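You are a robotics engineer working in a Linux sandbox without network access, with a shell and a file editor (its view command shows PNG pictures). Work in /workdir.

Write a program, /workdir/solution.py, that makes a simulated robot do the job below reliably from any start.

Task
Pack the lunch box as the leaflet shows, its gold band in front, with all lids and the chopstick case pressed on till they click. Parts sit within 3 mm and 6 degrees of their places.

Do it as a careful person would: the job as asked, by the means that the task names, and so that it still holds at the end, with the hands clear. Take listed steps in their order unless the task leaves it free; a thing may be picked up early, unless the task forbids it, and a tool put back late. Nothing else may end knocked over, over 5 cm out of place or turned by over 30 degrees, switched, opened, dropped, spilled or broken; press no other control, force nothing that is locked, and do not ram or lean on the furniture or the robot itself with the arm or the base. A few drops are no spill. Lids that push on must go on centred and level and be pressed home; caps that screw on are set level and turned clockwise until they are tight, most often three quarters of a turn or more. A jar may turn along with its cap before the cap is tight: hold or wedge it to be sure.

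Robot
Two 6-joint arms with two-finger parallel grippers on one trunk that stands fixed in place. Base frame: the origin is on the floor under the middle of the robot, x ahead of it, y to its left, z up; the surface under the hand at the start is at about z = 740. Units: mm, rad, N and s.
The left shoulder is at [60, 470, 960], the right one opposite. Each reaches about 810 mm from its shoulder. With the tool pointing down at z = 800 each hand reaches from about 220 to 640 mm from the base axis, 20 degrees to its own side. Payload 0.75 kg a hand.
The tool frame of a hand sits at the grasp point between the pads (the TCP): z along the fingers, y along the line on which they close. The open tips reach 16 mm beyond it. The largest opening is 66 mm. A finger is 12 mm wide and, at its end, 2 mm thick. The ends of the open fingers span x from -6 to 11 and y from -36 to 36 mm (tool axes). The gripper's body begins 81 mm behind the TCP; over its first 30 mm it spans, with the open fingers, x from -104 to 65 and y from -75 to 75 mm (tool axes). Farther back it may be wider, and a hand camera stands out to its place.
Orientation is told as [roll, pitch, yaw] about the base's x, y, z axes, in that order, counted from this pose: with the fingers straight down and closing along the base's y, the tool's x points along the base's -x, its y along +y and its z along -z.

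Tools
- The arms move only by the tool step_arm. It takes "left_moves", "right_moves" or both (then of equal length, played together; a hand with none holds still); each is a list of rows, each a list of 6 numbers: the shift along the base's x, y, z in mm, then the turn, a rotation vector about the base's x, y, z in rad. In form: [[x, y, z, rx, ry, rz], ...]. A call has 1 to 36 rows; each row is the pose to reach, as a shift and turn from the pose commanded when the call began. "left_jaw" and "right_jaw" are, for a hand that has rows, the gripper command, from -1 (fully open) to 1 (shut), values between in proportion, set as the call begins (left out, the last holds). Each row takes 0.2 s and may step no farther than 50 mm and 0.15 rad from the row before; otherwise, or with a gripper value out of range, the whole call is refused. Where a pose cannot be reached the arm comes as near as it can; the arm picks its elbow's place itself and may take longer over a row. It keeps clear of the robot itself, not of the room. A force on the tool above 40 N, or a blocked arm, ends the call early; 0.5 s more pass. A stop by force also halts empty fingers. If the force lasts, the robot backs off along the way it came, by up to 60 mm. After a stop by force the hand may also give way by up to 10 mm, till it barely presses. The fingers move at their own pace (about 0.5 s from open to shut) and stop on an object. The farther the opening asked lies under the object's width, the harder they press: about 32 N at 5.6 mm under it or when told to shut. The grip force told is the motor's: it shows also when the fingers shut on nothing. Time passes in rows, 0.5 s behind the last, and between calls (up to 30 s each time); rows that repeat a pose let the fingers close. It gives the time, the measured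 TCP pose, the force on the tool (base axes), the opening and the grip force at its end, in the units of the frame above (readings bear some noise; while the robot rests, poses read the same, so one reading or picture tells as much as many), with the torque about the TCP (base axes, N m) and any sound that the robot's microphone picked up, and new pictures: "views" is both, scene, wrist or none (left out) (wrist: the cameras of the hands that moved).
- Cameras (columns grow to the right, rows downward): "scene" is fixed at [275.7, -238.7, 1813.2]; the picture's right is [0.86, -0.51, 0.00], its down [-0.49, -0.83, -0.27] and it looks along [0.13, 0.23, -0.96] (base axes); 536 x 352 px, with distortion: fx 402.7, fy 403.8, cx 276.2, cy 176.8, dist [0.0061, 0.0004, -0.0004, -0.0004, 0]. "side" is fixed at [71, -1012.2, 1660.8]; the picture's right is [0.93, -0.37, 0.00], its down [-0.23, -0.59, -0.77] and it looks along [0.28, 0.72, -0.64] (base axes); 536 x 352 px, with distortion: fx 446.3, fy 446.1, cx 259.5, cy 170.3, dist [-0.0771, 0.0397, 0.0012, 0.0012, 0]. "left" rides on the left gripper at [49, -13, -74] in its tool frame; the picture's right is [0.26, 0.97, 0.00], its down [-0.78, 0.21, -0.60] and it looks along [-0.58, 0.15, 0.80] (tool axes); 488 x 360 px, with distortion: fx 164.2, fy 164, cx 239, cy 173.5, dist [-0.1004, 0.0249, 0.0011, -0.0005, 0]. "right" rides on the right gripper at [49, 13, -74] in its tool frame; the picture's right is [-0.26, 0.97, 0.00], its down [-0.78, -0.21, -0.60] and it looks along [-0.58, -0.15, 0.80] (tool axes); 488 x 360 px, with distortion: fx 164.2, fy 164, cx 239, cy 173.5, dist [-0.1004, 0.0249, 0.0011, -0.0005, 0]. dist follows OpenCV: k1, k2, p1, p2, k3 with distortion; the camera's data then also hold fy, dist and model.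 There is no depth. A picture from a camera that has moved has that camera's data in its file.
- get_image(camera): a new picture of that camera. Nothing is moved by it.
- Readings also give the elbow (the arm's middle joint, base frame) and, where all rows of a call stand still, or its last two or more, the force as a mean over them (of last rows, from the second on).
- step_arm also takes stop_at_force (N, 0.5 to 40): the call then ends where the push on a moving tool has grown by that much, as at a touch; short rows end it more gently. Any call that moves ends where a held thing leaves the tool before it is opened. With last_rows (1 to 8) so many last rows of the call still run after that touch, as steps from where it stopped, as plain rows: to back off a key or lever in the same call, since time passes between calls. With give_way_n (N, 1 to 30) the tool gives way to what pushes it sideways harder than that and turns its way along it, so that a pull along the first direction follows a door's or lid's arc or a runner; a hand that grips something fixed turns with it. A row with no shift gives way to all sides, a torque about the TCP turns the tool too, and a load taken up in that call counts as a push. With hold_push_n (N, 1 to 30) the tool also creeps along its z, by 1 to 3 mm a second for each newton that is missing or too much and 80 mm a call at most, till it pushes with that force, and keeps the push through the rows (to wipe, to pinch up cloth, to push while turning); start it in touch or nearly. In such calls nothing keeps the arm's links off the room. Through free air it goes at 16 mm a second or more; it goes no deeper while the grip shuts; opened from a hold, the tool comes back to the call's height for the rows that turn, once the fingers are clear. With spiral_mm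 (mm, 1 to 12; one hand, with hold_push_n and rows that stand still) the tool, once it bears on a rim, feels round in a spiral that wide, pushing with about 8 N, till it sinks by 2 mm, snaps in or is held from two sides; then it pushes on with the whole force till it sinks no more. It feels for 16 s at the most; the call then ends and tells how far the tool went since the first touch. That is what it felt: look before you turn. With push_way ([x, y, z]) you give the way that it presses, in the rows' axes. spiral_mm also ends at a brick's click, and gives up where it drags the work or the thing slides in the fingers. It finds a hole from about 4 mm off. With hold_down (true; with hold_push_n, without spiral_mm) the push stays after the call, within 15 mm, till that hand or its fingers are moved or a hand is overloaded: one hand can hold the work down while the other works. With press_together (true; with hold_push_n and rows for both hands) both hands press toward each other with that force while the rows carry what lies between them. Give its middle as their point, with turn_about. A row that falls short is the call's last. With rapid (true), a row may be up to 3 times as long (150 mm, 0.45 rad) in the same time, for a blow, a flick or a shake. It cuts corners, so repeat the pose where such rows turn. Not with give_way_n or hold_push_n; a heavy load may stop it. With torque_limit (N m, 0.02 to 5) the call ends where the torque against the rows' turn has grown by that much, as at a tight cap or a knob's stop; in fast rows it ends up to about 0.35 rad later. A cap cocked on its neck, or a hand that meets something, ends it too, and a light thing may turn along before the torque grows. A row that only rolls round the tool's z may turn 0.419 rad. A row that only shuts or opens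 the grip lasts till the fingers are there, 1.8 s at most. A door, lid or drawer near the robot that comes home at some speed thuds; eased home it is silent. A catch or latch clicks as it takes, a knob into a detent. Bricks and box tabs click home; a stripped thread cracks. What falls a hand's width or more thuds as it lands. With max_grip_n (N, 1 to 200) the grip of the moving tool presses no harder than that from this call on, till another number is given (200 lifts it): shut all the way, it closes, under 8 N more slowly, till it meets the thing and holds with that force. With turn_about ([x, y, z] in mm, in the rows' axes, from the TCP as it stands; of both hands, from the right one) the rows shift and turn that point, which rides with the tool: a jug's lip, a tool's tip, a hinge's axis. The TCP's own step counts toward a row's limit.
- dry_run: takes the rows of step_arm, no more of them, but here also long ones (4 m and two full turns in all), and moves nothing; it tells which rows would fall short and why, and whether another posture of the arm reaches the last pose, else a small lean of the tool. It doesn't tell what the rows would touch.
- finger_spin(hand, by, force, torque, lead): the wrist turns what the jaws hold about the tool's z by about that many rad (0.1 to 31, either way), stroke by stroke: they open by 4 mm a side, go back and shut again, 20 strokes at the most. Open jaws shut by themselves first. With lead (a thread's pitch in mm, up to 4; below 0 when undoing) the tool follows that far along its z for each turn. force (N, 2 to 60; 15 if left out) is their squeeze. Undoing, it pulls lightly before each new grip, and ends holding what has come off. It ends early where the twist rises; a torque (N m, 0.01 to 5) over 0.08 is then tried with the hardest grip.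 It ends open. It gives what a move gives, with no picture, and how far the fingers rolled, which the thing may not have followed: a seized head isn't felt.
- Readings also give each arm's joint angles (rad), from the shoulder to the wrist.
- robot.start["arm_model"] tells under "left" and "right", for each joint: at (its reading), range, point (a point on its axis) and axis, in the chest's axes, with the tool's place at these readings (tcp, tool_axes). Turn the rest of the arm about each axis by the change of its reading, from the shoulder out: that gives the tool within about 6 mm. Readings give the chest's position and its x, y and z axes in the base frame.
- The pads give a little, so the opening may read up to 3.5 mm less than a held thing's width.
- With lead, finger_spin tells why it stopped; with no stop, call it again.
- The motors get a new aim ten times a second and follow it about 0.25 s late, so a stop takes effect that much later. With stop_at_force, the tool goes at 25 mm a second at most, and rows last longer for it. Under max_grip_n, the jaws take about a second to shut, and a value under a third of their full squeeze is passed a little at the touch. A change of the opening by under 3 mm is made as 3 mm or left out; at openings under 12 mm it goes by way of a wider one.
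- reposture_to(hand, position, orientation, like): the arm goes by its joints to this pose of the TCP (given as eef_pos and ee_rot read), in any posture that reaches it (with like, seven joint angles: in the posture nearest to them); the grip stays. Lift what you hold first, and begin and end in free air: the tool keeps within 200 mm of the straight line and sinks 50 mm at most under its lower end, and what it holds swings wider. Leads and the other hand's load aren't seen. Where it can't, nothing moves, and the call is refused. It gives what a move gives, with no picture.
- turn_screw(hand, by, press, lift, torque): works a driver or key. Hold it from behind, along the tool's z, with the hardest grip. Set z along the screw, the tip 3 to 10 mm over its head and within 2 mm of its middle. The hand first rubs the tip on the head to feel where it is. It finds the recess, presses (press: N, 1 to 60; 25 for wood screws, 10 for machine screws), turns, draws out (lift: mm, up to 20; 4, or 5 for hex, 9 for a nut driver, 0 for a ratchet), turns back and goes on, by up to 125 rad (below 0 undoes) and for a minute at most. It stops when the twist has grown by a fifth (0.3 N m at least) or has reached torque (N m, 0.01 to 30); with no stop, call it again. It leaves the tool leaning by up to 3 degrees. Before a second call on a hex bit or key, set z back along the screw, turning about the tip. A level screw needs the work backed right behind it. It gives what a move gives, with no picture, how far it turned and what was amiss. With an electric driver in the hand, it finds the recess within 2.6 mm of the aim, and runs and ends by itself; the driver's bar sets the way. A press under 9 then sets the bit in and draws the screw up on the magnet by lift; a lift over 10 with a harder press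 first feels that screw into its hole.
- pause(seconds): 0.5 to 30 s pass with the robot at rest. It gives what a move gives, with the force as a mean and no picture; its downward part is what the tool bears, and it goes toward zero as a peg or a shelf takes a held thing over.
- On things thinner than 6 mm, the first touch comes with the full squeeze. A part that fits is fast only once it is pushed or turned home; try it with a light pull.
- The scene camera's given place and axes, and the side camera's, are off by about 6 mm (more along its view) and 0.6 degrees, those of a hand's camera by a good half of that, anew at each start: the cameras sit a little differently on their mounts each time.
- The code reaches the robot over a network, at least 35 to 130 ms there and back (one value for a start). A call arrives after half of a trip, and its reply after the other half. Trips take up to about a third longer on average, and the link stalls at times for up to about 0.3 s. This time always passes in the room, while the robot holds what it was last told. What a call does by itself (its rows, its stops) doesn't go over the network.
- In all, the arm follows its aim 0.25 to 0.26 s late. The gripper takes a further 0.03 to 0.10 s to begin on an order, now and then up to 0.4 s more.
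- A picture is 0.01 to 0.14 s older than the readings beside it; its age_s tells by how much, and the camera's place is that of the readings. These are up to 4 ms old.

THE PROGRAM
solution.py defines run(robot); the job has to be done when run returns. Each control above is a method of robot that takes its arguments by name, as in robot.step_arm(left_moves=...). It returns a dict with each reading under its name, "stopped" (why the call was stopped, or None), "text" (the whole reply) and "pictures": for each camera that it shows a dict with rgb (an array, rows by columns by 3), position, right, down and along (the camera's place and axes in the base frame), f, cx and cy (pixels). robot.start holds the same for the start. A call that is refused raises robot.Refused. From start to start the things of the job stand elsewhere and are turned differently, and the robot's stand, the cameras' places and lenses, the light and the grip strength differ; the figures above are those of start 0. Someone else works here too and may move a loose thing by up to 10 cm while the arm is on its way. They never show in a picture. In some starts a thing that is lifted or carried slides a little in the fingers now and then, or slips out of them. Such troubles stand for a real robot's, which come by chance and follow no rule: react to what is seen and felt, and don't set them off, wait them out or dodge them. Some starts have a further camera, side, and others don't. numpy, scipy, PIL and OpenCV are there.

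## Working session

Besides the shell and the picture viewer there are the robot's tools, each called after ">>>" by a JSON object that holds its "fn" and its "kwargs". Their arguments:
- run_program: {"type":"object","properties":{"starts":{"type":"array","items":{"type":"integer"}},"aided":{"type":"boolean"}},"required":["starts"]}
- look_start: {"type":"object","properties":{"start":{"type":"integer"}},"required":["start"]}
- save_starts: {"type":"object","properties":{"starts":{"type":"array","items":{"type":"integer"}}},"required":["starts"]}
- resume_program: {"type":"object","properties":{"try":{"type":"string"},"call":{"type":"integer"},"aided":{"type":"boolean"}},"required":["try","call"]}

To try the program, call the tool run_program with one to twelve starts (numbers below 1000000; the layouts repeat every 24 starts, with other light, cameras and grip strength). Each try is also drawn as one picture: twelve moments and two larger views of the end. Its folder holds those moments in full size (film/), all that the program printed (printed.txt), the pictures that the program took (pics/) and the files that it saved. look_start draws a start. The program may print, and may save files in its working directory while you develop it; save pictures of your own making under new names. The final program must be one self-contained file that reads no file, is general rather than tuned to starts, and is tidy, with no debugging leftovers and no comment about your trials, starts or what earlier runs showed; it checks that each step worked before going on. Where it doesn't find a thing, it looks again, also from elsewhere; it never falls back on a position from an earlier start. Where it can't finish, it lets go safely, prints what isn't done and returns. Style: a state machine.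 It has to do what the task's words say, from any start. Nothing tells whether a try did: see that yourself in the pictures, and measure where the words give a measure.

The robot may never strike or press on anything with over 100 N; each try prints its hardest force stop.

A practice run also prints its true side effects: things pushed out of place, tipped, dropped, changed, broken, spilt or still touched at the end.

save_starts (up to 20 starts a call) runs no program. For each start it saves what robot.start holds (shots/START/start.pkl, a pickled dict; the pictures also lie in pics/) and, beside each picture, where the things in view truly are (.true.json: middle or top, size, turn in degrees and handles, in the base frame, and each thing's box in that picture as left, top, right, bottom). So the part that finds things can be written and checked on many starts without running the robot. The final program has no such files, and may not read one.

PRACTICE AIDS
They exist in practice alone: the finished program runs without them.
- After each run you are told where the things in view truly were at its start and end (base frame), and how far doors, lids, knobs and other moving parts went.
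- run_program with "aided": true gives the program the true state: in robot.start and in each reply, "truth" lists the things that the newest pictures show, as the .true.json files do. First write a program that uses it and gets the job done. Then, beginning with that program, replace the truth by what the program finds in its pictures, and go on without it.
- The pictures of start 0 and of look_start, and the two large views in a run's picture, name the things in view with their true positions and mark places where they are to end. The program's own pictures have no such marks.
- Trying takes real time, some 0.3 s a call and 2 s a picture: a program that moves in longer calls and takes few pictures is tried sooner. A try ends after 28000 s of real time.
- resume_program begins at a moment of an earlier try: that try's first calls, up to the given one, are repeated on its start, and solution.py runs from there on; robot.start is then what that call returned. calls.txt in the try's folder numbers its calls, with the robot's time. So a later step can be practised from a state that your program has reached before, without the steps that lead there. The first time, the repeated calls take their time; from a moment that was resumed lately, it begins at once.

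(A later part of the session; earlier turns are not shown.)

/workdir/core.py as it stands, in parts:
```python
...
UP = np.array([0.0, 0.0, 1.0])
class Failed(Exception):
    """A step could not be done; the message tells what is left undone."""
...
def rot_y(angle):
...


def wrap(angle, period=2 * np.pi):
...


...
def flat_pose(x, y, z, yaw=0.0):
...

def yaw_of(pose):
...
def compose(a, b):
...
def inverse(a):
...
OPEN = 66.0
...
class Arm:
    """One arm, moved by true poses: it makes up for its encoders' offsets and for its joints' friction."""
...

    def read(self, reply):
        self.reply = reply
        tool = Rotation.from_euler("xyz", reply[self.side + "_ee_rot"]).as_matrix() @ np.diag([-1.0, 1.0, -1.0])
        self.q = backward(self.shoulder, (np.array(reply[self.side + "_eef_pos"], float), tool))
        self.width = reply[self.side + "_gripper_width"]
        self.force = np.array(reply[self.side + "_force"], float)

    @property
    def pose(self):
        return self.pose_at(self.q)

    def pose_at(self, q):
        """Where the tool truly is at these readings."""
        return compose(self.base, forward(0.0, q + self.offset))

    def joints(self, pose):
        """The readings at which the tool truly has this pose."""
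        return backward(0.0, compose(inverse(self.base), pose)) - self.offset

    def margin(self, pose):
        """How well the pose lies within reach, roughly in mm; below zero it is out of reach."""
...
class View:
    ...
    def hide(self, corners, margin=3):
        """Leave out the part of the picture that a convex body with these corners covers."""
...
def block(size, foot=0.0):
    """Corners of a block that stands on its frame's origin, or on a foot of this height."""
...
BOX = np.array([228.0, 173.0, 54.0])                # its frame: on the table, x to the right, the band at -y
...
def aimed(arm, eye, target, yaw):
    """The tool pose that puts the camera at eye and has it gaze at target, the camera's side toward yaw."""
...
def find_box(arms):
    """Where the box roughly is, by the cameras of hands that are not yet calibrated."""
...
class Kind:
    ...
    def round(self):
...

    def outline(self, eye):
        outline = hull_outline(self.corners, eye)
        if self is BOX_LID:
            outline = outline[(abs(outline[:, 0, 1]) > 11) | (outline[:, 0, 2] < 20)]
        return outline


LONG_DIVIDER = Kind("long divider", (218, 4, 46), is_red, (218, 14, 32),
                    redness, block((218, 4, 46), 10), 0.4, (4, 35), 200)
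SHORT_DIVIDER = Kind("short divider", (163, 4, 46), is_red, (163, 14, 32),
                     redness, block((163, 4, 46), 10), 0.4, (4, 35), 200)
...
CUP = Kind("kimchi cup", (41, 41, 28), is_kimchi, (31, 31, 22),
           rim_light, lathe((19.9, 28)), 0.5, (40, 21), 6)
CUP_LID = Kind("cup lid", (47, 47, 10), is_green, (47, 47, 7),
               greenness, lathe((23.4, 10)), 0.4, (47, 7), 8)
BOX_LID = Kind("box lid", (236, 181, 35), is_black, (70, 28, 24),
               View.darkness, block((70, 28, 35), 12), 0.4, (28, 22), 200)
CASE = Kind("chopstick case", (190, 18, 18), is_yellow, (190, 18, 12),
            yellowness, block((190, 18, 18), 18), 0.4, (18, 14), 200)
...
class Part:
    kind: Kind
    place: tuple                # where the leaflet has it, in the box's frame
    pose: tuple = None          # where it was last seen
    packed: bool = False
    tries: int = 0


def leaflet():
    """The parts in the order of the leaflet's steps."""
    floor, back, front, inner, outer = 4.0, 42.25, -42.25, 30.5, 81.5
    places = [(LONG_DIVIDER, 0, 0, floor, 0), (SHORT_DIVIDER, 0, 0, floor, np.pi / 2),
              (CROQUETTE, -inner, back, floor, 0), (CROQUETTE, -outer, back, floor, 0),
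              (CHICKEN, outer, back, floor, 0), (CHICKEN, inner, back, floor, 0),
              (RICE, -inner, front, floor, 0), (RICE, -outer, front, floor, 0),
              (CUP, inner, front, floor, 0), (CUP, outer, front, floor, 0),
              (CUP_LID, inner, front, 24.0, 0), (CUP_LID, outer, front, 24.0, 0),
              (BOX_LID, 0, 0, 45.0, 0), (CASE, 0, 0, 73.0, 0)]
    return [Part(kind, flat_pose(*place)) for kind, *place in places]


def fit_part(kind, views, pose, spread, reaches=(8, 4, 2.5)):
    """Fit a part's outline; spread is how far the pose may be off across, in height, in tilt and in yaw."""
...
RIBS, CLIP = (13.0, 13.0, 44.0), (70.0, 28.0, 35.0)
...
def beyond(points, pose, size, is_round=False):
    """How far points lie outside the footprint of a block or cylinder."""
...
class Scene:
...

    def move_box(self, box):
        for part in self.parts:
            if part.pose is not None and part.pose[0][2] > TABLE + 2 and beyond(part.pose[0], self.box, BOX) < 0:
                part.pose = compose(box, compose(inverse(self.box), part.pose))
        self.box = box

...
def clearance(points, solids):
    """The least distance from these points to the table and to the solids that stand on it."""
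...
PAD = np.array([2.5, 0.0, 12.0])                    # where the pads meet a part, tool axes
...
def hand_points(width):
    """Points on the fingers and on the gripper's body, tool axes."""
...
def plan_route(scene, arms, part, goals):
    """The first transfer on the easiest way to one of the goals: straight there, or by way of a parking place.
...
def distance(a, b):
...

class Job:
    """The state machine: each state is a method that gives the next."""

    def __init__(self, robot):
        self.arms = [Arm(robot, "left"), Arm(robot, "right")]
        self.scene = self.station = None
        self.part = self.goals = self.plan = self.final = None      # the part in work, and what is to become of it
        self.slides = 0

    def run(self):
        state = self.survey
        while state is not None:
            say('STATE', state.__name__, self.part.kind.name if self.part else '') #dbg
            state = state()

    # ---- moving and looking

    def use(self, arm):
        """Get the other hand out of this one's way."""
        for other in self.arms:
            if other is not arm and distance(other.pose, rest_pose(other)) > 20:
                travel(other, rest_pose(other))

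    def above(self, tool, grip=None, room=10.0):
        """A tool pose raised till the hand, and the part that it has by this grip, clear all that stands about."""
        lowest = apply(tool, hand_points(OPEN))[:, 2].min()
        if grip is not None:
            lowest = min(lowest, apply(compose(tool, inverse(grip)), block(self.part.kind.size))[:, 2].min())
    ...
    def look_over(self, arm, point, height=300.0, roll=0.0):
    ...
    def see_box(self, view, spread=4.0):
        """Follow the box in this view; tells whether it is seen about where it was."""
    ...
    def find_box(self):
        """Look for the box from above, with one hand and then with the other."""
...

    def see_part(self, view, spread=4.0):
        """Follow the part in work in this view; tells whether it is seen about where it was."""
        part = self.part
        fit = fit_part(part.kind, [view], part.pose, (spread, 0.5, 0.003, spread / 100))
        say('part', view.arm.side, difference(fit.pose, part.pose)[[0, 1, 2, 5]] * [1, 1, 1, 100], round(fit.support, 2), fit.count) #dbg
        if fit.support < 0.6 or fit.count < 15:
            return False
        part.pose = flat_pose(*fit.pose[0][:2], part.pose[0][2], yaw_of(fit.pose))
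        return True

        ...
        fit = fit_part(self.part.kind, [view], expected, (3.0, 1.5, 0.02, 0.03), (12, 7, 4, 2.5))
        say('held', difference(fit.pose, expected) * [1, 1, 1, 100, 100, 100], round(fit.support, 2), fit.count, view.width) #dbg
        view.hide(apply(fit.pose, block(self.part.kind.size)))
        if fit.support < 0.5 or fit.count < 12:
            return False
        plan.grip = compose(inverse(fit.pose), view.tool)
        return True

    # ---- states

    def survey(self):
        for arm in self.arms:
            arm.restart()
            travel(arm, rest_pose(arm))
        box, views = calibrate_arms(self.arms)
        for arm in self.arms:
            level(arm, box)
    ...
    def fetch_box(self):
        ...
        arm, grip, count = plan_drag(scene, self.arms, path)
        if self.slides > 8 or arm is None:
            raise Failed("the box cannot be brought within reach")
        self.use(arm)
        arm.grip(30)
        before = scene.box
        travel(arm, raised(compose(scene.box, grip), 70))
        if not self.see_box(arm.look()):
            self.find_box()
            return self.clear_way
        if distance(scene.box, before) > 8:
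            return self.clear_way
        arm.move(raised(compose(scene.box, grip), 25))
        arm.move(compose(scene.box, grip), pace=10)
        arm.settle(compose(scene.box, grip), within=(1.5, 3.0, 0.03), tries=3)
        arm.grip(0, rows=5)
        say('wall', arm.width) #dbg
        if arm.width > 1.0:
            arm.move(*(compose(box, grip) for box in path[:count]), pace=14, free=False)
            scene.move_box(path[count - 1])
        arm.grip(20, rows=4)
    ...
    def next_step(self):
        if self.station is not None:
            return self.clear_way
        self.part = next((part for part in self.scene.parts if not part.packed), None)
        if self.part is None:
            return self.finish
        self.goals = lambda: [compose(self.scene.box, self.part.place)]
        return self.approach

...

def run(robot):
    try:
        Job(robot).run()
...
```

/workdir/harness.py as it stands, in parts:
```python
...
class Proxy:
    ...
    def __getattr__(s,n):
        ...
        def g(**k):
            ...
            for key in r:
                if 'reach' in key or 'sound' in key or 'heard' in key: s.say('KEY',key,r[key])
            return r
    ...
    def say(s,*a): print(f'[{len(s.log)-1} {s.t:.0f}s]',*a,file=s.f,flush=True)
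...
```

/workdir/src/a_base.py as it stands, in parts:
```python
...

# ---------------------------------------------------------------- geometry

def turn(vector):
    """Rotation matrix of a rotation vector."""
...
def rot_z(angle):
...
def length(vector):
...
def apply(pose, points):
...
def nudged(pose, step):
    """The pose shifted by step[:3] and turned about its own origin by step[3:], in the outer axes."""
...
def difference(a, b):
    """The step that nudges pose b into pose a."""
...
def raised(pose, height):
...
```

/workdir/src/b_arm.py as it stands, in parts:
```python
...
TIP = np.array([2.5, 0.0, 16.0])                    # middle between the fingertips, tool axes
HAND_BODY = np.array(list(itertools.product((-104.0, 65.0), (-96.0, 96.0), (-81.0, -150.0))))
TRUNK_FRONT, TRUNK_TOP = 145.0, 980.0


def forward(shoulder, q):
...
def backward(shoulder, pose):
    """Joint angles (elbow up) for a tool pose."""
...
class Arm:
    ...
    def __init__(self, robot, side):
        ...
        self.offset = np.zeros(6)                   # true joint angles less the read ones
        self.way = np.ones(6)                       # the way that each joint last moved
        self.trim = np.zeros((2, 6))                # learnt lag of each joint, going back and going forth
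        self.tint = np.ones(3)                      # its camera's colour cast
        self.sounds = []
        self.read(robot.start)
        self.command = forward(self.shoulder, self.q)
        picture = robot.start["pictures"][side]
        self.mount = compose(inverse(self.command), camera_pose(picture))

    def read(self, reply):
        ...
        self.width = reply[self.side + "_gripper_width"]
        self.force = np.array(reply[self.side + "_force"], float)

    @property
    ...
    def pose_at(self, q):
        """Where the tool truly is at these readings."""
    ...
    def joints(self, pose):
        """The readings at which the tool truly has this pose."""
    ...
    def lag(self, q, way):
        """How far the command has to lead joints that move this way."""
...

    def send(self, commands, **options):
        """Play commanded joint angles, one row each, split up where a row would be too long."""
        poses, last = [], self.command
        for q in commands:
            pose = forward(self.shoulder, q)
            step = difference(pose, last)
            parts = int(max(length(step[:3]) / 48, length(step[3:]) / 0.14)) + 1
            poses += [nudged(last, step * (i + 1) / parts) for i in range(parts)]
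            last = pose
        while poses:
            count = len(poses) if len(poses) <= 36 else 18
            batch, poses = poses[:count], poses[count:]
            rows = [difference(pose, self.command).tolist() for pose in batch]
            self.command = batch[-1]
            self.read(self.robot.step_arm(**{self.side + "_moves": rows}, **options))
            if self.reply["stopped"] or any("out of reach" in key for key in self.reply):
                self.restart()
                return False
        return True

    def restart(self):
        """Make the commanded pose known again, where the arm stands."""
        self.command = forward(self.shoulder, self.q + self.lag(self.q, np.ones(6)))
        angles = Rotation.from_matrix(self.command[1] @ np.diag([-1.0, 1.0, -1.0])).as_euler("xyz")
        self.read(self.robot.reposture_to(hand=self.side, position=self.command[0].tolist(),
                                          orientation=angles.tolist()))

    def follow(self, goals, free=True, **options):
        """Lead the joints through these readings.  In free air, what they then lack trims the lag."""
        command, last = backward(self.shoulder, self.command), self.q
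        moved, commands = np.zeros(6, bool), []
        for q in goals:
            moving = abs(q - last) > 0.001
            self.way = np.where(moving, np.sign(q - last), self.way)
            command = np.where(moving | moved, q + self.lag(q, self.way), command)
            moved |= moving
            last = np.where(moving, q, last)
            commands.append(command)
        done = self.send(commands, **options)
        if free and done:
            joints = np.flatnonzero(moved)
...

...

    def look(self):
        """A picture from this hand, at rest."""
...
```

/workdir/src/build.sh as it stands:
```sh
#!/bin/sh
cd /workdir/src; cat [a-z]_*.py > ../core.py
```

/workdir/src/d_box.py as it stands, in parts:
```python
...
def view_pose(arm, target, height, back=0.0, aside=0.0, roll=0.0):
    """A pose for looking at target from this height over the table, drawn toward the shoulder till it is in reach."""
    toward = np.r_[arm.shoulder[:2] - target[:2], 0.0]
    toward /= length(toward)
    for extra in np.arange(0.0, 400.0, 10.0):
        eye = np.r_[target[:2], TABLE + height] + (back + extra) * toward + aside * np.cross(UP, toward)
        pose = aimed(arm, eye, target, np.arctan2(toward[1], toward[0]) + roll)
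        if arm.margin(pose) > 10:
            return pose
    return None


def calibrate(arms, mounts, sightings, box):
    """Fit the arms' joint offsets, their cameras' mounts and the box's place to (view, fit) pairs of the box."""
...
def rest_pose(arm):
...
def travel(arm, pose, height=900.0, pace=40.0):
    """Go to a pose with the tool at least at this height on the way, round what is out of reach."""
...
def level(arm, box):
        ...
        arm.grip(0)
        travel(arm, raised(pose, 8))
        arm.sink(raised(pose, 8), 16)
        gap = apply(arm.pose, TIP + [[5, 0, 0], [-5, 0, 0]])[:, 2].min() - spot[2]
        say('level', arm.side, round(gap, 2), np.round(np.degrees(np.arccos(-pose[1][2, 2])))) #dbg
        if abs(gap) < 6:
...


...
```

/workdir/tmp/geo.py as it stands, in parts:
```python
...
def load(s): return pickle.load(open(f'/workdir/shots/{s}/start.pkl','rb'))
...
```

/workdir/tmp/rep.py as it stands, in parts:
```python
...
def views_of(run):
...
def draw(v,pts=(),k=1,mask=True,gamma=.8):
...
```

```bash
cd /workdir
python - <<'EOF'
import re
s=open('src/b_arm.py').read()
s=s.replace('''TRUNK_FRONT, TRUNK_TOP = 145.0, 980.0
''','''TRUNK_FRONT, TRUNK_TOP = 145.0, 980.0
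SWING = np.array([0.014, 0.05, 0.04, 0.025, 0.03, 0.025])       # more than friction holds each joint back
''')
s=s.replace('''        self.sounds = []
''','''        self.clicks = 0                             # heard so far
        self.shut = False
''')
s=s.replace('''        self.force = np.array(reply[self.side + "_force"], float)
''','''        self.push = reply[self.side + "_force"][2]
        self.clicks += reply.get("text", "").count("click")
''')
a=s.index('    def send(self'); b=s.index('    def look(self)')
s=s[:a]+'''    def send(self, commands, **options):
        """Play commanded joint angles, one row each, split up where a row would be too long."""
        poses, last = [], self.command
        for q in commands:
            pose = forward(self.shoulder, q)
            step = difference(pose, last)
            parts = int(max(length(step[:3]) / 48, length(step[3:]) / 0.14)) + 1
            poses += [nudged(last, step * (i + 1) / parts) for i in range(parts)]
            last = pose
        while poses:
            count = len(poses) if len(poses) <= 36 else 18
            batch, poses = poses[:count], poses[count:]
            rows = [difference(pose, self.command).tolist() for pose in batch]
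            self.command = batch[-1]
            reply = self.robot.step_arm(**{self.side + "_moves": rows}, **options)
            self.read(reply)
            if reply["stopped"] or any("out of reach" in key for key in reply):
                self.restart()
            if reply["stopped"]:
                raise Stopped(reply["stopped"])

    def restart(self):
        """Make the commanded pose known again, where the arm stands."""
        self.way = np.ones(6)
        self.command = forward(self.shoulder, self.q + self.lag(self.q, self.way))
        angles = Rotation.from_matrix(self.command[1] @ np.diag([-1.0, 1.0, -1.0])).as_euler("xyz")
        self.read(self.robot.reposture_to(hand=self.side, position=self.command[0].tolist(), orientation=angles.tolist(),
                                          like=list(self.reply[self.side + "_joint angles"])))

    def follow(self, goals):
        """Lead the joints through these readings, and rest at the last."""
        command, last = backward(self.shoulder, self.command), self.aim
        commands = []
        for q in goals:
            onward = (q - last) * self.way
            moving = (onward > 0) | (onward < -0.004)
            self.way = np.where(moving, np.sign(q - last), self.way)
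            command = np.where(moving, q + self.lag(q, self.way), command)
            last = np.where(moving, q, last)
            commands.append(command)
        self.aim = last
        self.send(commands + commands[-1:])

    def line(self, start, end, pace):
        """Readings along a straight line, pace mm a row; the wrist's roll goes the way that its joint allows."""
        a, b = self.joints(start), self.joints(end)
        roll = b[5] - a[5]
        step = difference((end[0], end[1] @ rot_z(-roll)), start)
        rows = int(max(length(step[:3]), 280 * length(step[3:]), 200 * abs(roll)) / pace) + 1
        path = []
        for share in np.arange(1, rows + 1) / rows:
            position, tool = nudged(start, step * share)
            path.append(self.joints((position, tool @ rot_z(roll * share))))
        return path

    def move(self, *poses, pace=30.0):
        """Go through these poses on straight lines, and ease into the last."""
        stops = (self.pose_at(self.aim),) + poses
        path = [self.aim] + [q for a, b in zip(stops, poses) for q in self.line(a, b, pace)]
        self.follow(path[1:-1] + [path[-1] + share * (path[-2] - path[-1]) for share in (0.4, 0.1, 0.0)])

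    def settle(self, pose, point=TIP, within=0.8, tries=4):
        """Come to a pose with each joint moving as it will on the way down, till a point of the tool is in place."""
        goal = self.joints(pose)
        down = self.joints(raised(pose, -40)) - goal
        for _ in range(tries):
            self.way, self.aim = np.where(abs(down) > 0.004, np.sign(down), 1.0), goal
            self.send([goal + self.lag(goal, self.way) - share * self.way * SWING
                       for share in (1.0, 0.7, 0.45, 0.3, 0.2, 0.1, 0.0, 0.0)])
            self.trim[(self.way > 0).astype(int), range(6)] += 0.6 * np.clip(goal - self.q, -0.01, 0.01)
            error = apply(self.pose, point) - apply(pose, point)
            if length(error[:2]) < within and abs(error[2]) < 2 * within:
                break

    def sink(self, depth, force, step=1.5):
        """Go straight down, by depth at most, till the push has grown by force or something clicks."""
        start, free, clicks = self.pose_at(self.aim), self.push, self.clicks
        for down in np.arange(step, depth + step / 2, step):
            self.follow([self.joints(raised(start, -down))])
            say('  sink', round(down, 1), self.pose[0] - start[0], self.reply[self.side + '_force'], self.width) #dbg
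            free = min(free, self.push)
            if self.clicks > clicks or self.push - free > force:
                break

    def grip(self, width, force=200.0, rows=3):
        """Set the opening, or shut with width 0, and wait for the fingers."""
        jaw = float(np.clip(1 - width / 33.0, -1, 1))
        self.shut = width == 0
        self.send([backward(self.shoulder, self.command)] * rows, max_grip_n=force, **{self.side + "_jaw": jaw})

'''+s[b:]
s=s.replace('''        self.way = np.ones(6)
        self.command = forward(self.shoulder, self.q + self.lag''','''        self.way, self.aim = np.ones(6), self.q
        self.command = forward(self.shoulder, self.q + self.lag''')
s=s.replace('''        self.command = forward(self.shoulder, self.q)
        picture''','''        self.aim = self.q                           # the readings that the joints were last led to
        self.command = forward(self.shoulder, self.q)
        picture''')
s=s.replace("self.way = np.where(moving, np.sign(q - last), self.way)","self.way = np.where(onward < -0.004, -self.way, self.way)")
open('src/b_arm.py','w').write(s)
s=open('src/a_base.py').read()
s=s.replace('''

# ---------------------------------------------------------------- geometry''','''

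class Stopped(Exception):
    """A move was cut short: the hand met something, or lost what it held."""


# ---------------------------------------------------------------- geometry''')
open('src/a_base.py','w').write(s)
s=open('src/d_box.py').read()
s=s.replace('''    for extra in np.arange(0.0, 400.0, 10.0):
        eye''','''    for extra in sorted(np.arange(-150.0, 500.0, 10.0), key=abs):
        eye''').replace('''            return pose
    return None


def calibrate(''','''            return pose
    return rest_pose(arm)


def calibrate(''').replace("drawn toward the shoulder till it is in reach","shifted along the arm till it is in reach")
s=s.replace('''        travel(arm, raised(pose, 8))
        arm.sink(raised(pose, 8), 16)
''','''        travel(arm, raised(pose, 25))
        arm.settle(raised(pose, 25), within=2.0)
        arm.move(raised(pose, 5), pace=6)
        arm.sink(16, 8.0)
''').replace("np.round(np.degrees(np.arccos(-pose[1][2, 2]))))","np.round(np.degrees(np.arccos(-pose[1][2, 2]))), arm.width)")
open('src/d_box.py','w').write(s)
s=open('harness.py').read()
s=s.replace("""                if 'reach' in key or 'sound' in key or 'heard' in key: s.say('KEY',key,r[key])""","""                if key not in s.start and not key.endswith('mean force') and 'allow a turn' not in key and key not in('stopped','text','pictures'): s.say('KEY',key,r[key])
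            for l in r.get('text','').split('\\n'):
                if 'click' in l or 'thud' in l or 'slip' in l: s.say('TEXT',l)""")
open('harness.py','w').write(s)
EOF
python - <<'EOF'
import pickle
L=pickle.load(open('/workdir/runs/016_start7/log.pkl','rb'))
print([k for k in L[0][2]]); print(L[1][2].keys())
EOF
```

```text
['stopped', 'text', 'time_s', 'left_eef_pos', 'left_ee_rot', 'left_force', 'left_wrist_torque', 'left_gripper_width', 'left_grip_force', 'left_joint angles', 'left_elbow', 'right_eef_pos', 'right_ee_rot', 'right_force', 'right_wrist_torque', 'right_gripper_width', 'right_grip_force', 'right_joint angles', 'right_elbow', 'chest position', 'chest axes', 'pictures', 'arm_model']
dict_keys(['stopped', 'text', 'time_s', 'left_eef_pos', 'left_ee_rot', 'left_force', 'left_wrist_torque', 'left_gripper_width', 'left_grip_force', 'left_joint angles', 'left_elbow', 'right_eef_pos', 'right_ee_rot', 'right_force', 'right_wrist_torque', 'right_gripper_width', 'right_grip_force', 'right_joint angles', 'right_elbow', 'chest position', 'chest axes', 'pictures'])
```

```bash
cd /workdir; python - <<'EOF'
s=open('src/h_job.py').read()
a=s.index('class Job:'); b=s.index('    # ---- moving and looking')
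s=s[:a]+'''class Job:
    """The state machine: each state is a method that gives the next."""

    def __init__(self, robot):
        self.arms = [Arm(robot, "left"), Arm(robot, "right")]
        self.arm = self.scene = self.station = None
        self.part = self.goals = self.plan = self.final = None      # the part in work, and what is to become of it
        self.slides = self.stops = 0

    def run(self):
        state = self.survey
        while state is not None:
            say('STATE', state.__name__, self.part.kind.name if self.part else '') #dbg
            remember(self, state) #dbg
            try:
                state = state()
            except Stopped:
                state = self.recover

'''+s[b:]
s=s.replace('''                travel(other, rest_pose(other))

    def above''','''                travel(other, rest_pose(other))
        self.arm = arm

    def above''')
a=s.index('    def see_part(self'); b=s.index('    # ---- states')
s=s[:a]+'''    def see_part(self, part, view, spread=4.0):
        """Follow a part in this view; tells whether it is seen about where it was."""
        fit = fit_part(part.kind, [view], part.pose, (spread, 0.5, 0.003, spread / 100))
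        say('part', part.kind.name, view.arm.side, difference(fit.pose, part.pose)[[0, 1, 2, 5]] * [1, 1, 1, 100], round(fit.support, 2), fit.count) #dbg
        if fit.support < 0.6 or fit.count < 15:
            return False
        part.pose = flat_pose(*fit.pose[0][:2], part.pose[0][2], yaw_of(fit.pose))
        return True

    def see_held(self, view):
        """Measure the grip on the part in work, and leave that part out of the view."""
        plan, kind = self.plan, self.part.kind
        expected = compose(view.tool, inverse(plan.grip))
        fit = fit_part(kind, [view], expected, (3.0, 1.5, 0.02, 0.03), (12, 7, 4, 2.5))
        say('held', difference(compose(inverse(expected), fit.pose), flat_pose(0, 0, 0)) * [1, 1, 1, 100, 100, 100], round(fit.support, 2), fit.count, view.width) #dbg
        if fit.support > 0.5 and fit.count >= 12:
            plan.grip = compose(inverse(fit.pose), view.tool)
        view.hide(apply(compose(view.tool, inverse(plan.grip)), block(CLIP if kind is BOX_LID else kind.size)))

    def see_goal(self, view, spread):
        """Follow what the part is to be put in or on; tells whether that is seen about where it was."""
        scene, plan, base = self.scene, self.plan, self.part.base if self.final and not self.station else None
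        if beyond(plan.goal[0], scene.box, BOX) > 0:
            return True
        before = base.pose if base else scene.box
        seen = scene.lid.packed or self.see_box(view, spread)
        if base:
            seen = self.see_part(base, view, min(spread, 1.5) if seen else spread) or seen
        plan.goal = compose(compose(base.pose if base else scene.box, inverse(before)), plan.goal)
        return seen

    def holding(self):
        return self.part is not None and self.arm.shut and -2.5 < self.arm.width - self.part.kind.pinch[0] < 4.0 \\
            or self.part is not None and self.arm.shut and self.arm.width > 0.8 * self.part.kind.pinch[0] and self.part.kind.round

    def let_go(self, wider):
        """Open the fingers a little, and draw the hand straight up."""
        arm = self.arm
        tool = arm.pose
        arm.grip(arm.width + wider, rows=4)
        arm.move(raised(tool, 22), pace=7)
        arm.move(self.above(tool, room=25.0), pace=20)
        arm.grip(OPEN)

'''+s[b:]
a=s.index('        arm.move(raised(compose(scene.box, grip), 25))'); b=s.index('        self.find_box()\n        error')
s=s[:a]+'''        arm.move(raised(compose(scene.box, grip), 30))
        arm.settle(raised(compose(scene.box, grip), 30), within=2.0)
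        arm.move(compose(scene.box, grip), pace=10)
        arm.grip(0, rows=5)
        say('wall', arm.width) #dbg
        if arm.width > 1.0:
            arm.move(*(compose(box, grip) for box in path[:count]), pace=14)
            scene.move_box(path[count - 1])
        self.let_go(14)
'''+s[b:]
a=s.index('        self.goals = lambda: [compose(self.scene.box, self.part.place)]'); b=s.index('def run(robot)')
s=s[:a]+'''        self.goals = lambda: [self.scene.place_of(self.part)]
        return self.approach

    def approach(self):
        """Plan how to take the part, and measure it from above that grip."""
        part = self.part
        part.tries += 1
        if part.tries > 8:
            raise Failed(f"the {part.kind.name} does not get to its place")
        _, self.plan, self.final = plan_route(self.scene, self.arms, part, self.goals())
        plan, arm = self.plan, self.plan.arm
        if arm is None:
            raise Failed(f"no hand can bring the {part.kind.name} to its place")
        say('plan', arm.side, round(plan.effort, 1), apply(plan.grip, PAD), np.round(np.degrees(np.arccos(-plan.grip[1][2, 2]))), self.final) #dbg
        self.use(arm)
        arm.grip(OPEN, rows=1)
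        before = part.pose
        seen = part.kind.round or self.see_part(part, self.look_over(arm, part.pose[0], 230.0))
        if seen:
            over = self.above(compose(compose(compose(part.pose, inverse(before)), plan.start), plan.grip), room=20.0)
            travel(arm, over)
            seen = self.see_part(part, arm.look(), 4.0 if part.kind.round else 1.5)
        if not seen:
            return self.search_part
        plan.start = compose(compose(part.pose, inverse(before)), plan.start)
        return self.take

    def search_part(self):
        raise Failed("lost")

    def recover(self):
        raise Failed("stopped")

    def take(self):
        part, plan, arm = self.part, self.plan, self.arm
        kind, tool = part.kind, compose(plan.start, plan.grip)
        solids = self.scene.solids([part])
        openings = [min(kind.pinch[0] + more, OPEN) for more in (20, 14, 9, 6)]
        arm.grip(next((w for w in openings if clearance(apply(tool, hand_points(w)), solids) > 3), kind.pinch[0] + 5))
        over = raised(tool, kind.size[2] - kind.pinch[1] + 16)
        arm.move(over, pace=20)
        arm.settle(over, within=1.2)
        arm.move(raised(tool, 1.0), pace=8)
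        say('at', difference(arm.pose, tool) * [1, 1, 1, 100, 100, 100]) #dbg
        arm.grip(0, kind.squeeze, rows=9)
        say('gripped', arm.width, arm.reply[arm.side + '_grip_force'], difference(arm.pose, tool) * [1, 1, 1, 100, 100, 100]) #dbg
        if not self.holding():
            self.let_go(14)
            return self.search_part
        astray = apply(inverse(plan.start), apply(arm.pose, PAD)) - apply(plan.grip, PAD)
        plan.grip = plan.grip[0] + astray * [1, 0, 1], plan.grip[1]
        arm.move(raised(tool, 20), pace=7)
        arm.move(self.above(tool, plan.grip), pace=20)
        return self.carry

    def carry(self):
        """Bring the part over its goal, and measure both: first from afar, then from close by."""
        plan, arm = self.plan, self.arm
        hover = self.above(compose(plan.goal, plan.grip), plan.grip, 45.0)
        travel(arm, hover, hover[0][2], pace=25)
        for spread in (4.0, 1.2):
            view = arm.look()
            self.see_held(view)
            self.see_goal(view, spread)
            hover = self.above(compose(plan.goal, plan.grip), plan.grip, 7.0)
            arm.move(hover, pace=15)
            arm.settle(hover, inverse(plan.grip)[0], tries=1 if spread > 2 else 4)
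        say('over', difference(compose(arm.pose, inverse(plan.grip)), compose(hover, inverse(plan.grip))) * [1, 1, 1, 100, 100, 100]) #dbg
        if self.part.kind in (LONG_DIVIDER, SHORT_DIVIDER):
            return self.slot_in
        return self.set_on if self.part.kind.snaps and self.final and not self.station else self.set_down

    def slot_in(self):
        """Dip one end of a divider into the box and lead it to the wall; then level it and lower it between the ribs."""
        part, plan, arm = self.part, self.plan, self.arm
        size = part.kind.size[0]

        def held(end, rise, inset, height):
            corner, tilt = np.array([end * size / 2, 0, 0]), rot_y(end * rise / size)
            return compose(compose(plan.goal, (corner - tilt @ corner + [-end * inset, 0, height], tilt)), plan.grip)
        end = max((1, -1), key=lambda end: min(arm.margin(held(end, 15, 4, 58)), 20) + end * apply(plan.grip, PAD)[0] / 20)
        arm.move(held(end, 15, 4, 58), pace=10)
        arm.settle(held(end, 15, 4, 58), inverse(plan.grip)[0], within=1.0)
        arm.move(held(end, 15, 4, 44), pace=5)
        peek(self) #dbg
        arm.move(held(end, 15, -3.5, 44), pace=2)
        arm.move(held(end, 0, -3.2, 44), pace=4)
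        peek(self) #dbg
        arm.move(held(end, 0, -2.8, 40), pace=2)
        arm.sink(46, 14.0, step=4.0)
        say('down', difference(compose(arm.pose, inverse(plan.grip)), plan.goal) * [1, 1, 1, 100, 100, 100], arm.push) #dbg
        peek(self, True) #dbg
        part.pose = plan.goal
        arm.move(raised(arm.pose, 0.0))
        self.let_go(10)
        return self.inspect

    def set_down(self):
        part, plan, arm = self.part, self.plan, self.arm
        tool = compose(plan.goal, plan.grip)
        arm.move(tool, pace=7)
        say('down', difference(compose(arm.pose, inverse(plan.grip)), plan.goal) * [1, 1, 1, 100, 100, 100], arm.push) #dbg
        part.pose = plan.goal
        self.let_go(5 if beyond(plan.goal[0], self.scene.box, BOX) < 0 else 12)
        return self.inspect

    def set_on(self):
        """Lower a lid or the case till it bears on its seat."""
        part, plan, arm = self.part, self.plan, self.arm
        arm.move(raised(compose(plan.goal, plan.grip), 10), pace=7)
        clicks = arm.clicks
        arm.sink(18, 6.0 if part.kind is CUP_LID else 25.0)
        say('down', difference(compose(arm.pose, inverse(plan.grip)), plan.goal) * [1, 1, 1, 100, 100, 100], arm.push) #dbg
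        peek(self, True) #dbg
        part.pose, part.clicked = plan.goal, arm.clicks > clicks
        arm.move(arm.pose)
        self.let_go(6)
        return self.inspect if part.clicked else self.press

    def press(self):
        """Press on the middle of a lid or the case with the shut fingers, till it clicks."""
        part, arm = self.part, self.arm
        self.see_part(part, arm.look(), 2.0)
        tool = compose(self.plan.goal, self.plan.grip)[1]
        top = apply(part.pose, (part.kind.size[2] - 7 * (part.kind is BOX_LID)) * UP)
        tool = top - tool @ TIP, tool
        arm.grip(0, rows=4)
        arm.move(raised(tool, 22), pace=15)
        arm.settle(raised(tool, 22))
        arm.move(raised(tool, 9), pace=6)
        clicks = arm.clicks
        arm.sink(24, 33.0)
        part.clicked = arm.clicks > clicks
        arm.move(raised(tool, 12), pace=5)
        arm.move(self.above(tool, room=25.0))
        arm.grip(OPEN)
        return self.inspect

    def inspect(self):
        part, arm, scene = self.part, self.arm, self.scene
        view = arm.look()
        if beyond(part.pose[0], scene.box, BOX) < 0 and not scene.lid.packed:
            self.see_box(view, 2.0)
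        self.see_part(part, view)
        if self.final and self.station is None:
            say('PLACED', part.kind.name, difference(compose(inverse(scene.place_of(part)), part.pose), flat_pose(0, 0, 0))[[0, 1, 5]] * [1, 1, 100], part.clicked) #dbg
            part.packed = True
        return self.next_step

    def finish(self):
        for arm in self.arms:
            travel(arm, rest_pose(arm))


'''+s[b:]
s+='''

def peek(job, leave=False): #dbg
    other = job.arms[1 - job.arms.index(job.arm)] #dbg
    if not PEEK: return #dbg
    target = job.plan.goal[0] + 30 * UP #dbg
    eye = target + [-10, 230 * other.sign, 130] #dbg
    pose = aimed(other, eye, target, other.sign * np.pi / 2) #dbg
    if other.margin(pose) > 0: #dbg
        if distance(other.pose, pose) > 20: travel(other, pose, 950) #dbg
        other.look(); say('peek') #dbg
    if leave: travel(other, rest_pose(other), 950) #dbg
PEEK = True #dbg
def remember(job, state): pass #dbg
'''
open('src/h_job.py','w').write(s)
s=open('src/e_parts.py').read()
s=s.replace('''    def outline(self, eye):''','''    @property
    def snaps(self):
        return self in (CUP_LID, BOX_LID, CASE)

    def outline(self, eye):''')
s=s.replace('''    place: tuple                # where the leaflet has it, in the box's frame
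    pose: tuple = None          # where it was last seen
    packed: bool = False
''','''    place: tuple                # where the leaflet has it, in the frame of its base
    base: object = None         # the part that it is pressed onto, if that is not the box
    pose: tuple = None          # where it was last seen
    clicked: bool = False
    packed: bool = False
''')
s=s.replace('''              (CUP, inner, front, floor, 0), (CUP, outer, front, floor, 0),
              (CUP_LID, inner, front, 24.0, 0), (CUP_LID, outer, front, 24.0, 0),
              (BOX_LID, 0, 0, 45.0, 0), (CASE, 0, 0, 73.0, 0)]
    return [Part(kind, flat_pose(*place)) for kind, *place in places]
''','''              (CUP, inner, front, floor, 0), (CUP, outer, front, floor, 0)]
    parts = [Part(kind, flat_pose(*place)) for kind, *place in places]
    parts += [Part(CUP_LID, flat_pose(0, 0, 20.0), cup) for cup in parts[-2:]] + [Part(BOX_LID, flat_pose(0, 0, 45.0))]
    return parts + [Part(CASE, flat_pose(0, 0, 28.0), parts[-1])]
''')
open('src/e_parts.py','w').write(s)
s=open('src/f_scene.py').read()
s=s.replace('''    def move_box(self, box):''','''    def place_of(self, part):
        return compose(part.base.pose if part.base else self.box, part.place)

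    def move_box(self, box):''')
open('src/f_scene.py','w').write(s)
EOF
cat > solution.py <<'EOF'
import sys; sys.path.insert(0,'/workdir')
import core, harness
run=harness.wrap(core.run)
EOF
sh src/build.sh; python -c "import core"
```

```text
(no output)
```

>>> {"fn": "run_program", "kwargs": {"starts": [7]}}

```text
start 7: the program ran to its end; ended at 645 s after 355 calls; force stops 0; side effects: none; picture: runs/017_start7/film.png
truly, at the start (base frame, mm): lunch box middle [462.0, -33.0, 767.0], turned -92.0 degrees; long divider middle [529.0, 234.0, 767.0], turned -95.0 degrees; short divider middle [481.0, 238.0, 767.0], turned -95.0 degrees; small croquette middle [306.0, 300.0, 757.0], turned -99.0 degrees; small croquette middle [385.0, 287.0, 757.0], turned -99.0 degrees; chicken bite middle [295.0, 232.0, 760.0], turned -99.0 degrees; chicken bite middle [374.0, 219.0, 760.0], turned -99.0 degrees; rice roll slice middle [284.0, 166.0, 755.0], turned -99.0 degrees; rice roll slice middle [363.0, 153.0, 755.0], turned -99.0 degrees; kimchi cup middle [259.0, -22.0, 754.0], turned -60.0 degrees; kimchi cup middle [297.0, 53.0, 754.0], turned 122.0 degrees; cup lid middle [254.0, -103.0, 745.0], turned -56.0 degrees; cup lid middle [330.0, -170.0, 745.0], turned -173.0 degrees; lunch box lid middle [465.0, -289.0, 757.0], turned -90.0 degrees; chopstick case middle [286.0, -327.0, 749.0], turned -75.0 degrees; steel food tray middle [335.0, 226.0, 745.0], turned -99.0 degrees
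truly, at the end (base frame, mm): lunch box middle [298.0, -16.0, 767.0], turned -96.0 degrees; long divider middle [297.0, -16.0, 767.0], turned -96.0 degrees; short divider middle [297.0, -16.0, 767.0], turned -6.0 degrees; small croquette middle [305.0, 301.0, 757.0], turned -99.0 degrees; small croquette middle [385.0, 287.0, 757.0], turned -99.0 degrees; chicken bite middle [295.0, 232.0, 760.0], turned -99.0 degrees; chicken bite middle [374.0, 219.0, 760.0], turned -99.0 degrees; rice roll slice middle [284.0, 166.0, 755.0], turned -99.0 degrees; rice roll slice middle [363.0, 153.0, 755.0], turned -99.0 degrees; kimchi cup middle [410.0, -317.0, 765.0], turned -46.0 degrees; kimchi cup middle [409.0, -260.0, 765.0], turned 78.0 degrees; cup lid middle [522.0, -374.0, 756.0], turned -56.0 degrees; cup lid middle [410.0, -203.0, 756.0], turned -159.0 degrees; lunch box lid middle [465.0, -289.0, 757.0], turned -90.0 degrees; chopstick case middle [286.0, -327.0, 749.0], turned -75.0 degrees; steel food tray middle [335.0, 226.0, 745.0], turned -99.0 degrees
truly, parts that move: pizza box lid flap turns from 90 (shut) to 0 (open) degrees: 0 at the start, 0 to 0 on the way, 0 at the end
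Not done: stopped.
```

```bash
cd /workdir; grep -v -e cand -e 'station \[' runs/017_start7/dbg.txt | sed -n '1,22p'; echo ...;  grep -v -e cand -e 'station \[' runs/017_start7/dbg.txt | sed -n '/fetch_box/,$p' | cut -c1-130
```

```text
[0 0s] STATE survey 
[7 13s] KEY taken 
[11 21s] KEY taken 
[14 26s] KEY taken 
[17 31s] KEY taken 
[20 36s] KEY taken 
[23 43s] KEY taken 
[26 49s] KEY taken 
[29 54s] KEY taken 
[32 58s] KEY taken 
[35 62s] KEY taken 
[38 67s] KEY taken 
[42 79s] KEY taken 
[45 84s] KEY taken 
[48 89s] KEY taken 
[51 93s] KEY taken 
[54 101s] KEY taken 
[57 108s] KEY taken 
[60 112s] KEY taken 
[63 116s] KEY taken 
[66 121s] KEY taken 
[69 125s] KEY taken 
...
[228 428s] STATE fetch_box 
[232 436s] KEY taken 
[232 436s] box right [ 0.5 -0.  -0.7  0.1] 0.92 59
[236 444s] wall 3.5
[244 459s] KEY taken 
[244 459s] box right [-0.   0.2 -1.  -0.1] 0.76 96
[244 459s] station error [ 3.8 -1.4] -0.8
[244 459s] STATE next_step 
[244 459s] STATE approach long divider
[244 459s] plan left 1.3 [20.  0. 35.] 0.0 True
[249 469s] KEY taken 
[249 469s] part long divider left [-1.6  0.9 -0.1  0.1] 0.79 143
[252 475s] KEY taken 
[252 475s] part long divider left [-0.5  0.6  0.   0.3] 0.69 107
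[252 475s] STATE take long divider
[256 482s] at [ 0.7  0.3  2.9 -0.4 -0.2  0.2]
[257 485s] gripped 2.4 33.1 [ 0.6  0.2  2.6 -0.3 -0.3 -0.2]
[259 488s] STATE carry long divider
[262 494s] KEY taken 
[262 494s] held [-0.   0.7  0.1  0.4 -0.2  0.3] 1.0 40 2.4
[262 494s] box left [-1.1 -3.6 -0.3 -0.1] 0.8 55
[266 499s] KEY taken 
[266 499s] held [-0.   0.   0.   0.1  0.  -0. ] 1.0 40 2.4
[266 499s] box left [-0.2 -0.2 -0.2  0.1] 0.71 37
[268 503s] over [-0.3 -0.6  1.4 -0.1 -0.2  0.2]
[268 503s] STATE slot_in long divider
[275 516s]   sink 4.0 [-0.5 -0.  -3.8] [-4.7, 8.8, 1.7] 2.4
[276 517s]   sink 8.0 [-0.5 -0.6 -8.4] [-0.9, 3.1, 1.9] 2.4
[277 518s]   sink 12.0 [ -0.6  -0.4 -11.6] [1.0, -0.9, 1.7] 2.4
[278 519s]   sink 16.0 [ -0.4  -0.4 -15.8] [-0.7, -0.5, 3.0] 2.4
[279 520s]   sink 20.0 [ -0.8  -0.2 -18.9] [0.4, -1.2, 3.4] 2.4
[280 521s]   sink 24.0 [ -0.9  -0.3 -24. ] [-0.5, -0.8, 2.8] 2.4
[281 522s]   sink 28.0 [ -0.6  -0.9 -27.3] [0.0, -1.2, 2.3] 2.4
[282 523s]   sink 32.0 [ -0.7  -0.8 -31.7] [0.6, -0.9, 2.5] 2.4
[283 524s]   sink 36.0 [ -0.8  -0.8 -35.5] [1.2, -1.6, 3.1] 2.4
[284 525s]   sink 40.0 [ -1.   -0.4 -38.3] [-2.5, 3.9, 4.7] 2.4
[285 526s]   sink 44.0 [ -0.6  -0.6 -38.5] [0.7, 0.1, 12.7] 2.4
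[285 526s] down [-0.1  1.5  2.2 -0.5 -0.  -0.4] 12.7
[291 537s] STATE inspect long divider
[293 538s] KEY taken 
[293 538s] box left [ 0.2 -1.1 -0.4  0.3] 0.82 63
[293 538s] part long divider left [-0.2 -0.9  0.4 -0.4] 0.97 153
[293 538s] PLACED long divider [  0.9  -0.1 313.8] False
[293 538s] STATE next_step long divider
[293 538s] STATE approach short divider
[293 538s] plan left 1.3 [20.  0. 35.] 0.0 True
[297 545s] KEY taken 
[297 545s] part short divider left [-2.6 -0.2  0.1  0.3] 0.96 132
[300 551s] KEY taken 
[300 551s] part short divider left [-0.7 -0.3  0.2 -0. ] 0.89 119
[300 551s] STATE take short divider
[304 558s] at [ 0.2  0.2  1.  -0.3  0.4  0.1]
[305 561s] gripped 2.4 33.2 [ 0.6  0.3  0.8 -0.3  0.1 -0.2]
[307 565s] STATE carry short divider
[310 571s] KEY taken 
[310 571s] held [-0.9  1.2  0.   1.1  2.1 -0.3] 0.9 43 2.4
[310 571s] box left [ 0.2  1.  -1.5 -0.4] 0.75 64
[314 576s] KEY taken 
[314 576s] held [-0.3  0.1 -0.   0.6  1.8 -0.1] 0.94 45 2.4
[314 576s] box left [ 0.  -0.8 -1.6 -0. ] 0.83 57
[317 582s] over [-0.  -0.1  0.5 -0.3 -0.1 -0.5]
[317 582s] STATE slot_in short divider
[325 598s]   sink 4.0 [ 3.2  0.9 -3.3] [1.1, -1.8, 4.1] 2.4
[326 599s]   sink 8.0 [ 2.2  1.  -7.8] [1.1, -1.1, 3.9] 2.4
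[327 600s]   sink 12.0 [  2.4   1.3 -11.3] [1.3, -2.2, 3.2] 2.4
[328 601s]   sink 16.0 [  2.3   1.4 -16.2] [0.3, -1.8, 3.9] 2.4
[329 602s]   sink 20.0 [  2.3   1.1 -19.9] [1.6, -1.7, 3.2] 2.4
[330 603s]   sink 24.0 [  2.2   0.9 -24.2] [1.1, -1.4, 3.0] 2.4
[331 604s]   sink 28.0 [  2.    1.1 -28. ] [0.9, -2.0, 2.8] 2.4
[332 605s]   sink 32.0 [  2.3   0.9 -31.8] [0.0, -1.3, 3.0] 2.4
[333 606s]   sink 36.0 [  2.2   1.1 -36.1] [0.0, -1.6, 3.3] 2.4
[334 607s]   sink 40.0 [  2.2   0.9 -38.2] [-0.1, -0.5, 5.9] 2.4
[335 608s]   sink 44.0 [  2.3   0.6 -38.6] [0.0, 3.2, 12.1] 2.4
[335 608s] down [ 0.1 -0.1  2.3 -0.6 -0.6 -0.2] 12.1
[341 618s] STATE inspect short divider
[343 619s] KEY taken 
[343 619s] box left [ 0.7  0.9 -0.2 -0.1] 0.84 76
[343 619s] part short divider left [0.1 0.7 0.2 0.5] 0.74 99
[343 619s] PLACED short divider [   0.     0.7 -313.6] False
[343 619s] STATE next_step short divider
[343 619s] STATE approach croquette
[343 619s] plan left 2.4 [ 0.  0. 17.] 0.0 True
[347 628s] KEY taken 
[347 628s] part croquette left [-1.8 -0.1  0.2 -0. ] 1.0 54
[347 628s] STATE take croquette
[352 638s] at [-0.2  1.4  0.6  0.1  0.6  0.3]
[353 642s] gripped 40.2 3.7 [-0.4  2.  -0.4 -0.3  0.6  0.1]
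[354 644s] STOPPED stopped in row 4 (left hand): the held thing left the tool; the commanded pose is now the measured one
[354 644s] KEY stopped in row 4 (left hand) the held thing left the tool; the commanded pose is now the measured one
[355 644s] STATE recover croquette
```

```bash
cd /workdir; sed -i "s/key not in('stopped','text','pictures')/key not in('stopped','text','pictures','taken') and 'stopped in' not in key/" harness.py; grep -v -e cand -e 'station \[' -e taken runs/017_start7/dbg.txt | sed -n '1,22p'; grep -e gripped -e down -e part runs/017_start7/dbg.txt | head -16; cd tmp; cat > v.py <<'EOF'
"python v.py run idx... : show pictures by call index (zoom)"
from rep import *
run=sys.argv[1]; L,A,V=views_of(run); k=float(sys.argv[2]); ims=[]
for a in sys.argv[3:]:
    a=a.split(':'); v=next(v for v in V if v.i==int(a[0])); im=draw(v,k=k,mask=False)
    if len(a)>1:
        x0,y0,x1,y1=[int(int(t)*k) for t in a[1].split(',')]; im=im[y0:y1,x0:x1]
    ims.append(np.ascontiguousarray(im))
h=max(i.shape[0] for i in ims); w=max(i.shape[1] for i in ims); n=max(1,min(len(ims),1500//w))
out=np.zeros((h*((len(ims)+n-1)//n),w*n,3),np.uint8)
for j,i in enumerate(ims): out[j//n*h:j//n*h+i.shape[0],j%n*w:j%n*w+i.shape[1]]=i
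cv2.imwrite('a.png',out[...,::-1])
EOF
python v.py 017_start7 1.5 347 343
```

```text
[0 0s] STATE survey 
[76 152s]   sink 1.5 [-0.4 -0.7 -0.8] [-1.3, 0.8, 3.2] 0.0
[77 153s]   sink 3.0 [-0.3 -0.6 -2. ] [2.2, -2.2, 2.4] 0.0
[78 154s]   sink 4.5 [-0.2 -0.7 -2.9] [1.4, -0.3, 3.3] 0.0
[79 156s]   sink 6.0 [-0.1 -0.7 -3.1] [-0.5, 1.2, 7.5] 0.0
[80 156s]   sink 7.5 [-0.1 -0.7 -3.1] [-2.3, 1.4, 8.8] 0.0
[81 158s]   sink 9.0 [-0.  -0.8 -3.2] [-4.3, 3.8, 11.9] 0.0
[81 158s] level left 1.81 0.0 0.0
[88 176s]   sink 1.5 [-1.4 -0.3 -2.5] [0.5, -0.5, 3.2] 0.0
[89 177s]   sink 3.0 [-1.4 -0.3 -3. ] [-2.3, -2.7, 6.3] 0.0
[90 178s]   sink 4.5 [-1.4 -0.2 -3.1] [-2.4, -2.3, 9.0] 0.0
[91 179s]   sink 6.0 [-1.3 -0.2 -3.1] [-2.9, -3.9, 9.9] 0.0
[92 180s]   sink 7.5 [-1.3 -0.2 -3.1] [-5.4, -3.9, 11.9] 0.0
[92 180s] level right 1.86 0.0 0.0
[113 215s] STATE clear_way 
[113 215s] STATE approach kimchi cup
[113 215s] plan right 0.9 [ 0.  0. 21.] 5.0 True
[117 234s] part kimchi cup right [ 1.1  2.   0.1 -0. ] 1.0 48
[117 234s] STATE take kimchi cup
[121 242s] at [-1.   0.4  1.6 -0.1  0.2  0.1]
[122 246s] gripped 39.2 8.2 [-1.4 -0.9 -1.4 -0.6  0.2 -0.1]
[124 249s] STATE carry kimchi cup
[117 234s] part kimchi cup right [ 1.1  2.   0.1 -0. ] 1.0 48
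[122 246s] gripped 39.2 8.2 [-1.4 -0.9 -1.4 -0.6  0.2 -0.1]
[133 264s] STATE set_down kimchi cup
[134 267s] down [-0.8  0.9  0.7  0.2  0.4  0.3] 2.5
[140 274s] part kimchi cup right [-0.8  0.8 -0.4  0. ] 0.98 47
[144 280s] part kimchi cup right [ 0.7 -0.6  0.3 -0. ] 1.0 49
[149 292s] gripped 39.4 4.9 [-0.5 -0.2 -1.2  0.1  0.  -0. ]
[163 317s] STATE set_down kimchi cup
[164 319s] down [ 0.7  0.6  0.9 -0.3 -0.3 -0.4] 3.9
[170 327s] part kimchi cup right [-0.2  0.9 -0.3  0. ] 1.0 49
[174 334s] part cup lid right [-0.1  0.2 -0.3  0. ] 1.0 58
[180 347s] gripped 46.2 8.6 [-2.2 -0.1 -0.3 -0.2  0.4 -0.1]
[194 370s] STATE set_down cup lid
[195 373s] down [-1.1  0.4  0.7 -0.   0.2  0.4] 4.1
[201 381s] part cup lid right [ 0.1  0.7 -0.7 -0. ] 1.0 58
[205 388s] part cup lid right [ 0.1  1.2 -0.5 -0. ] 1.0 58
```

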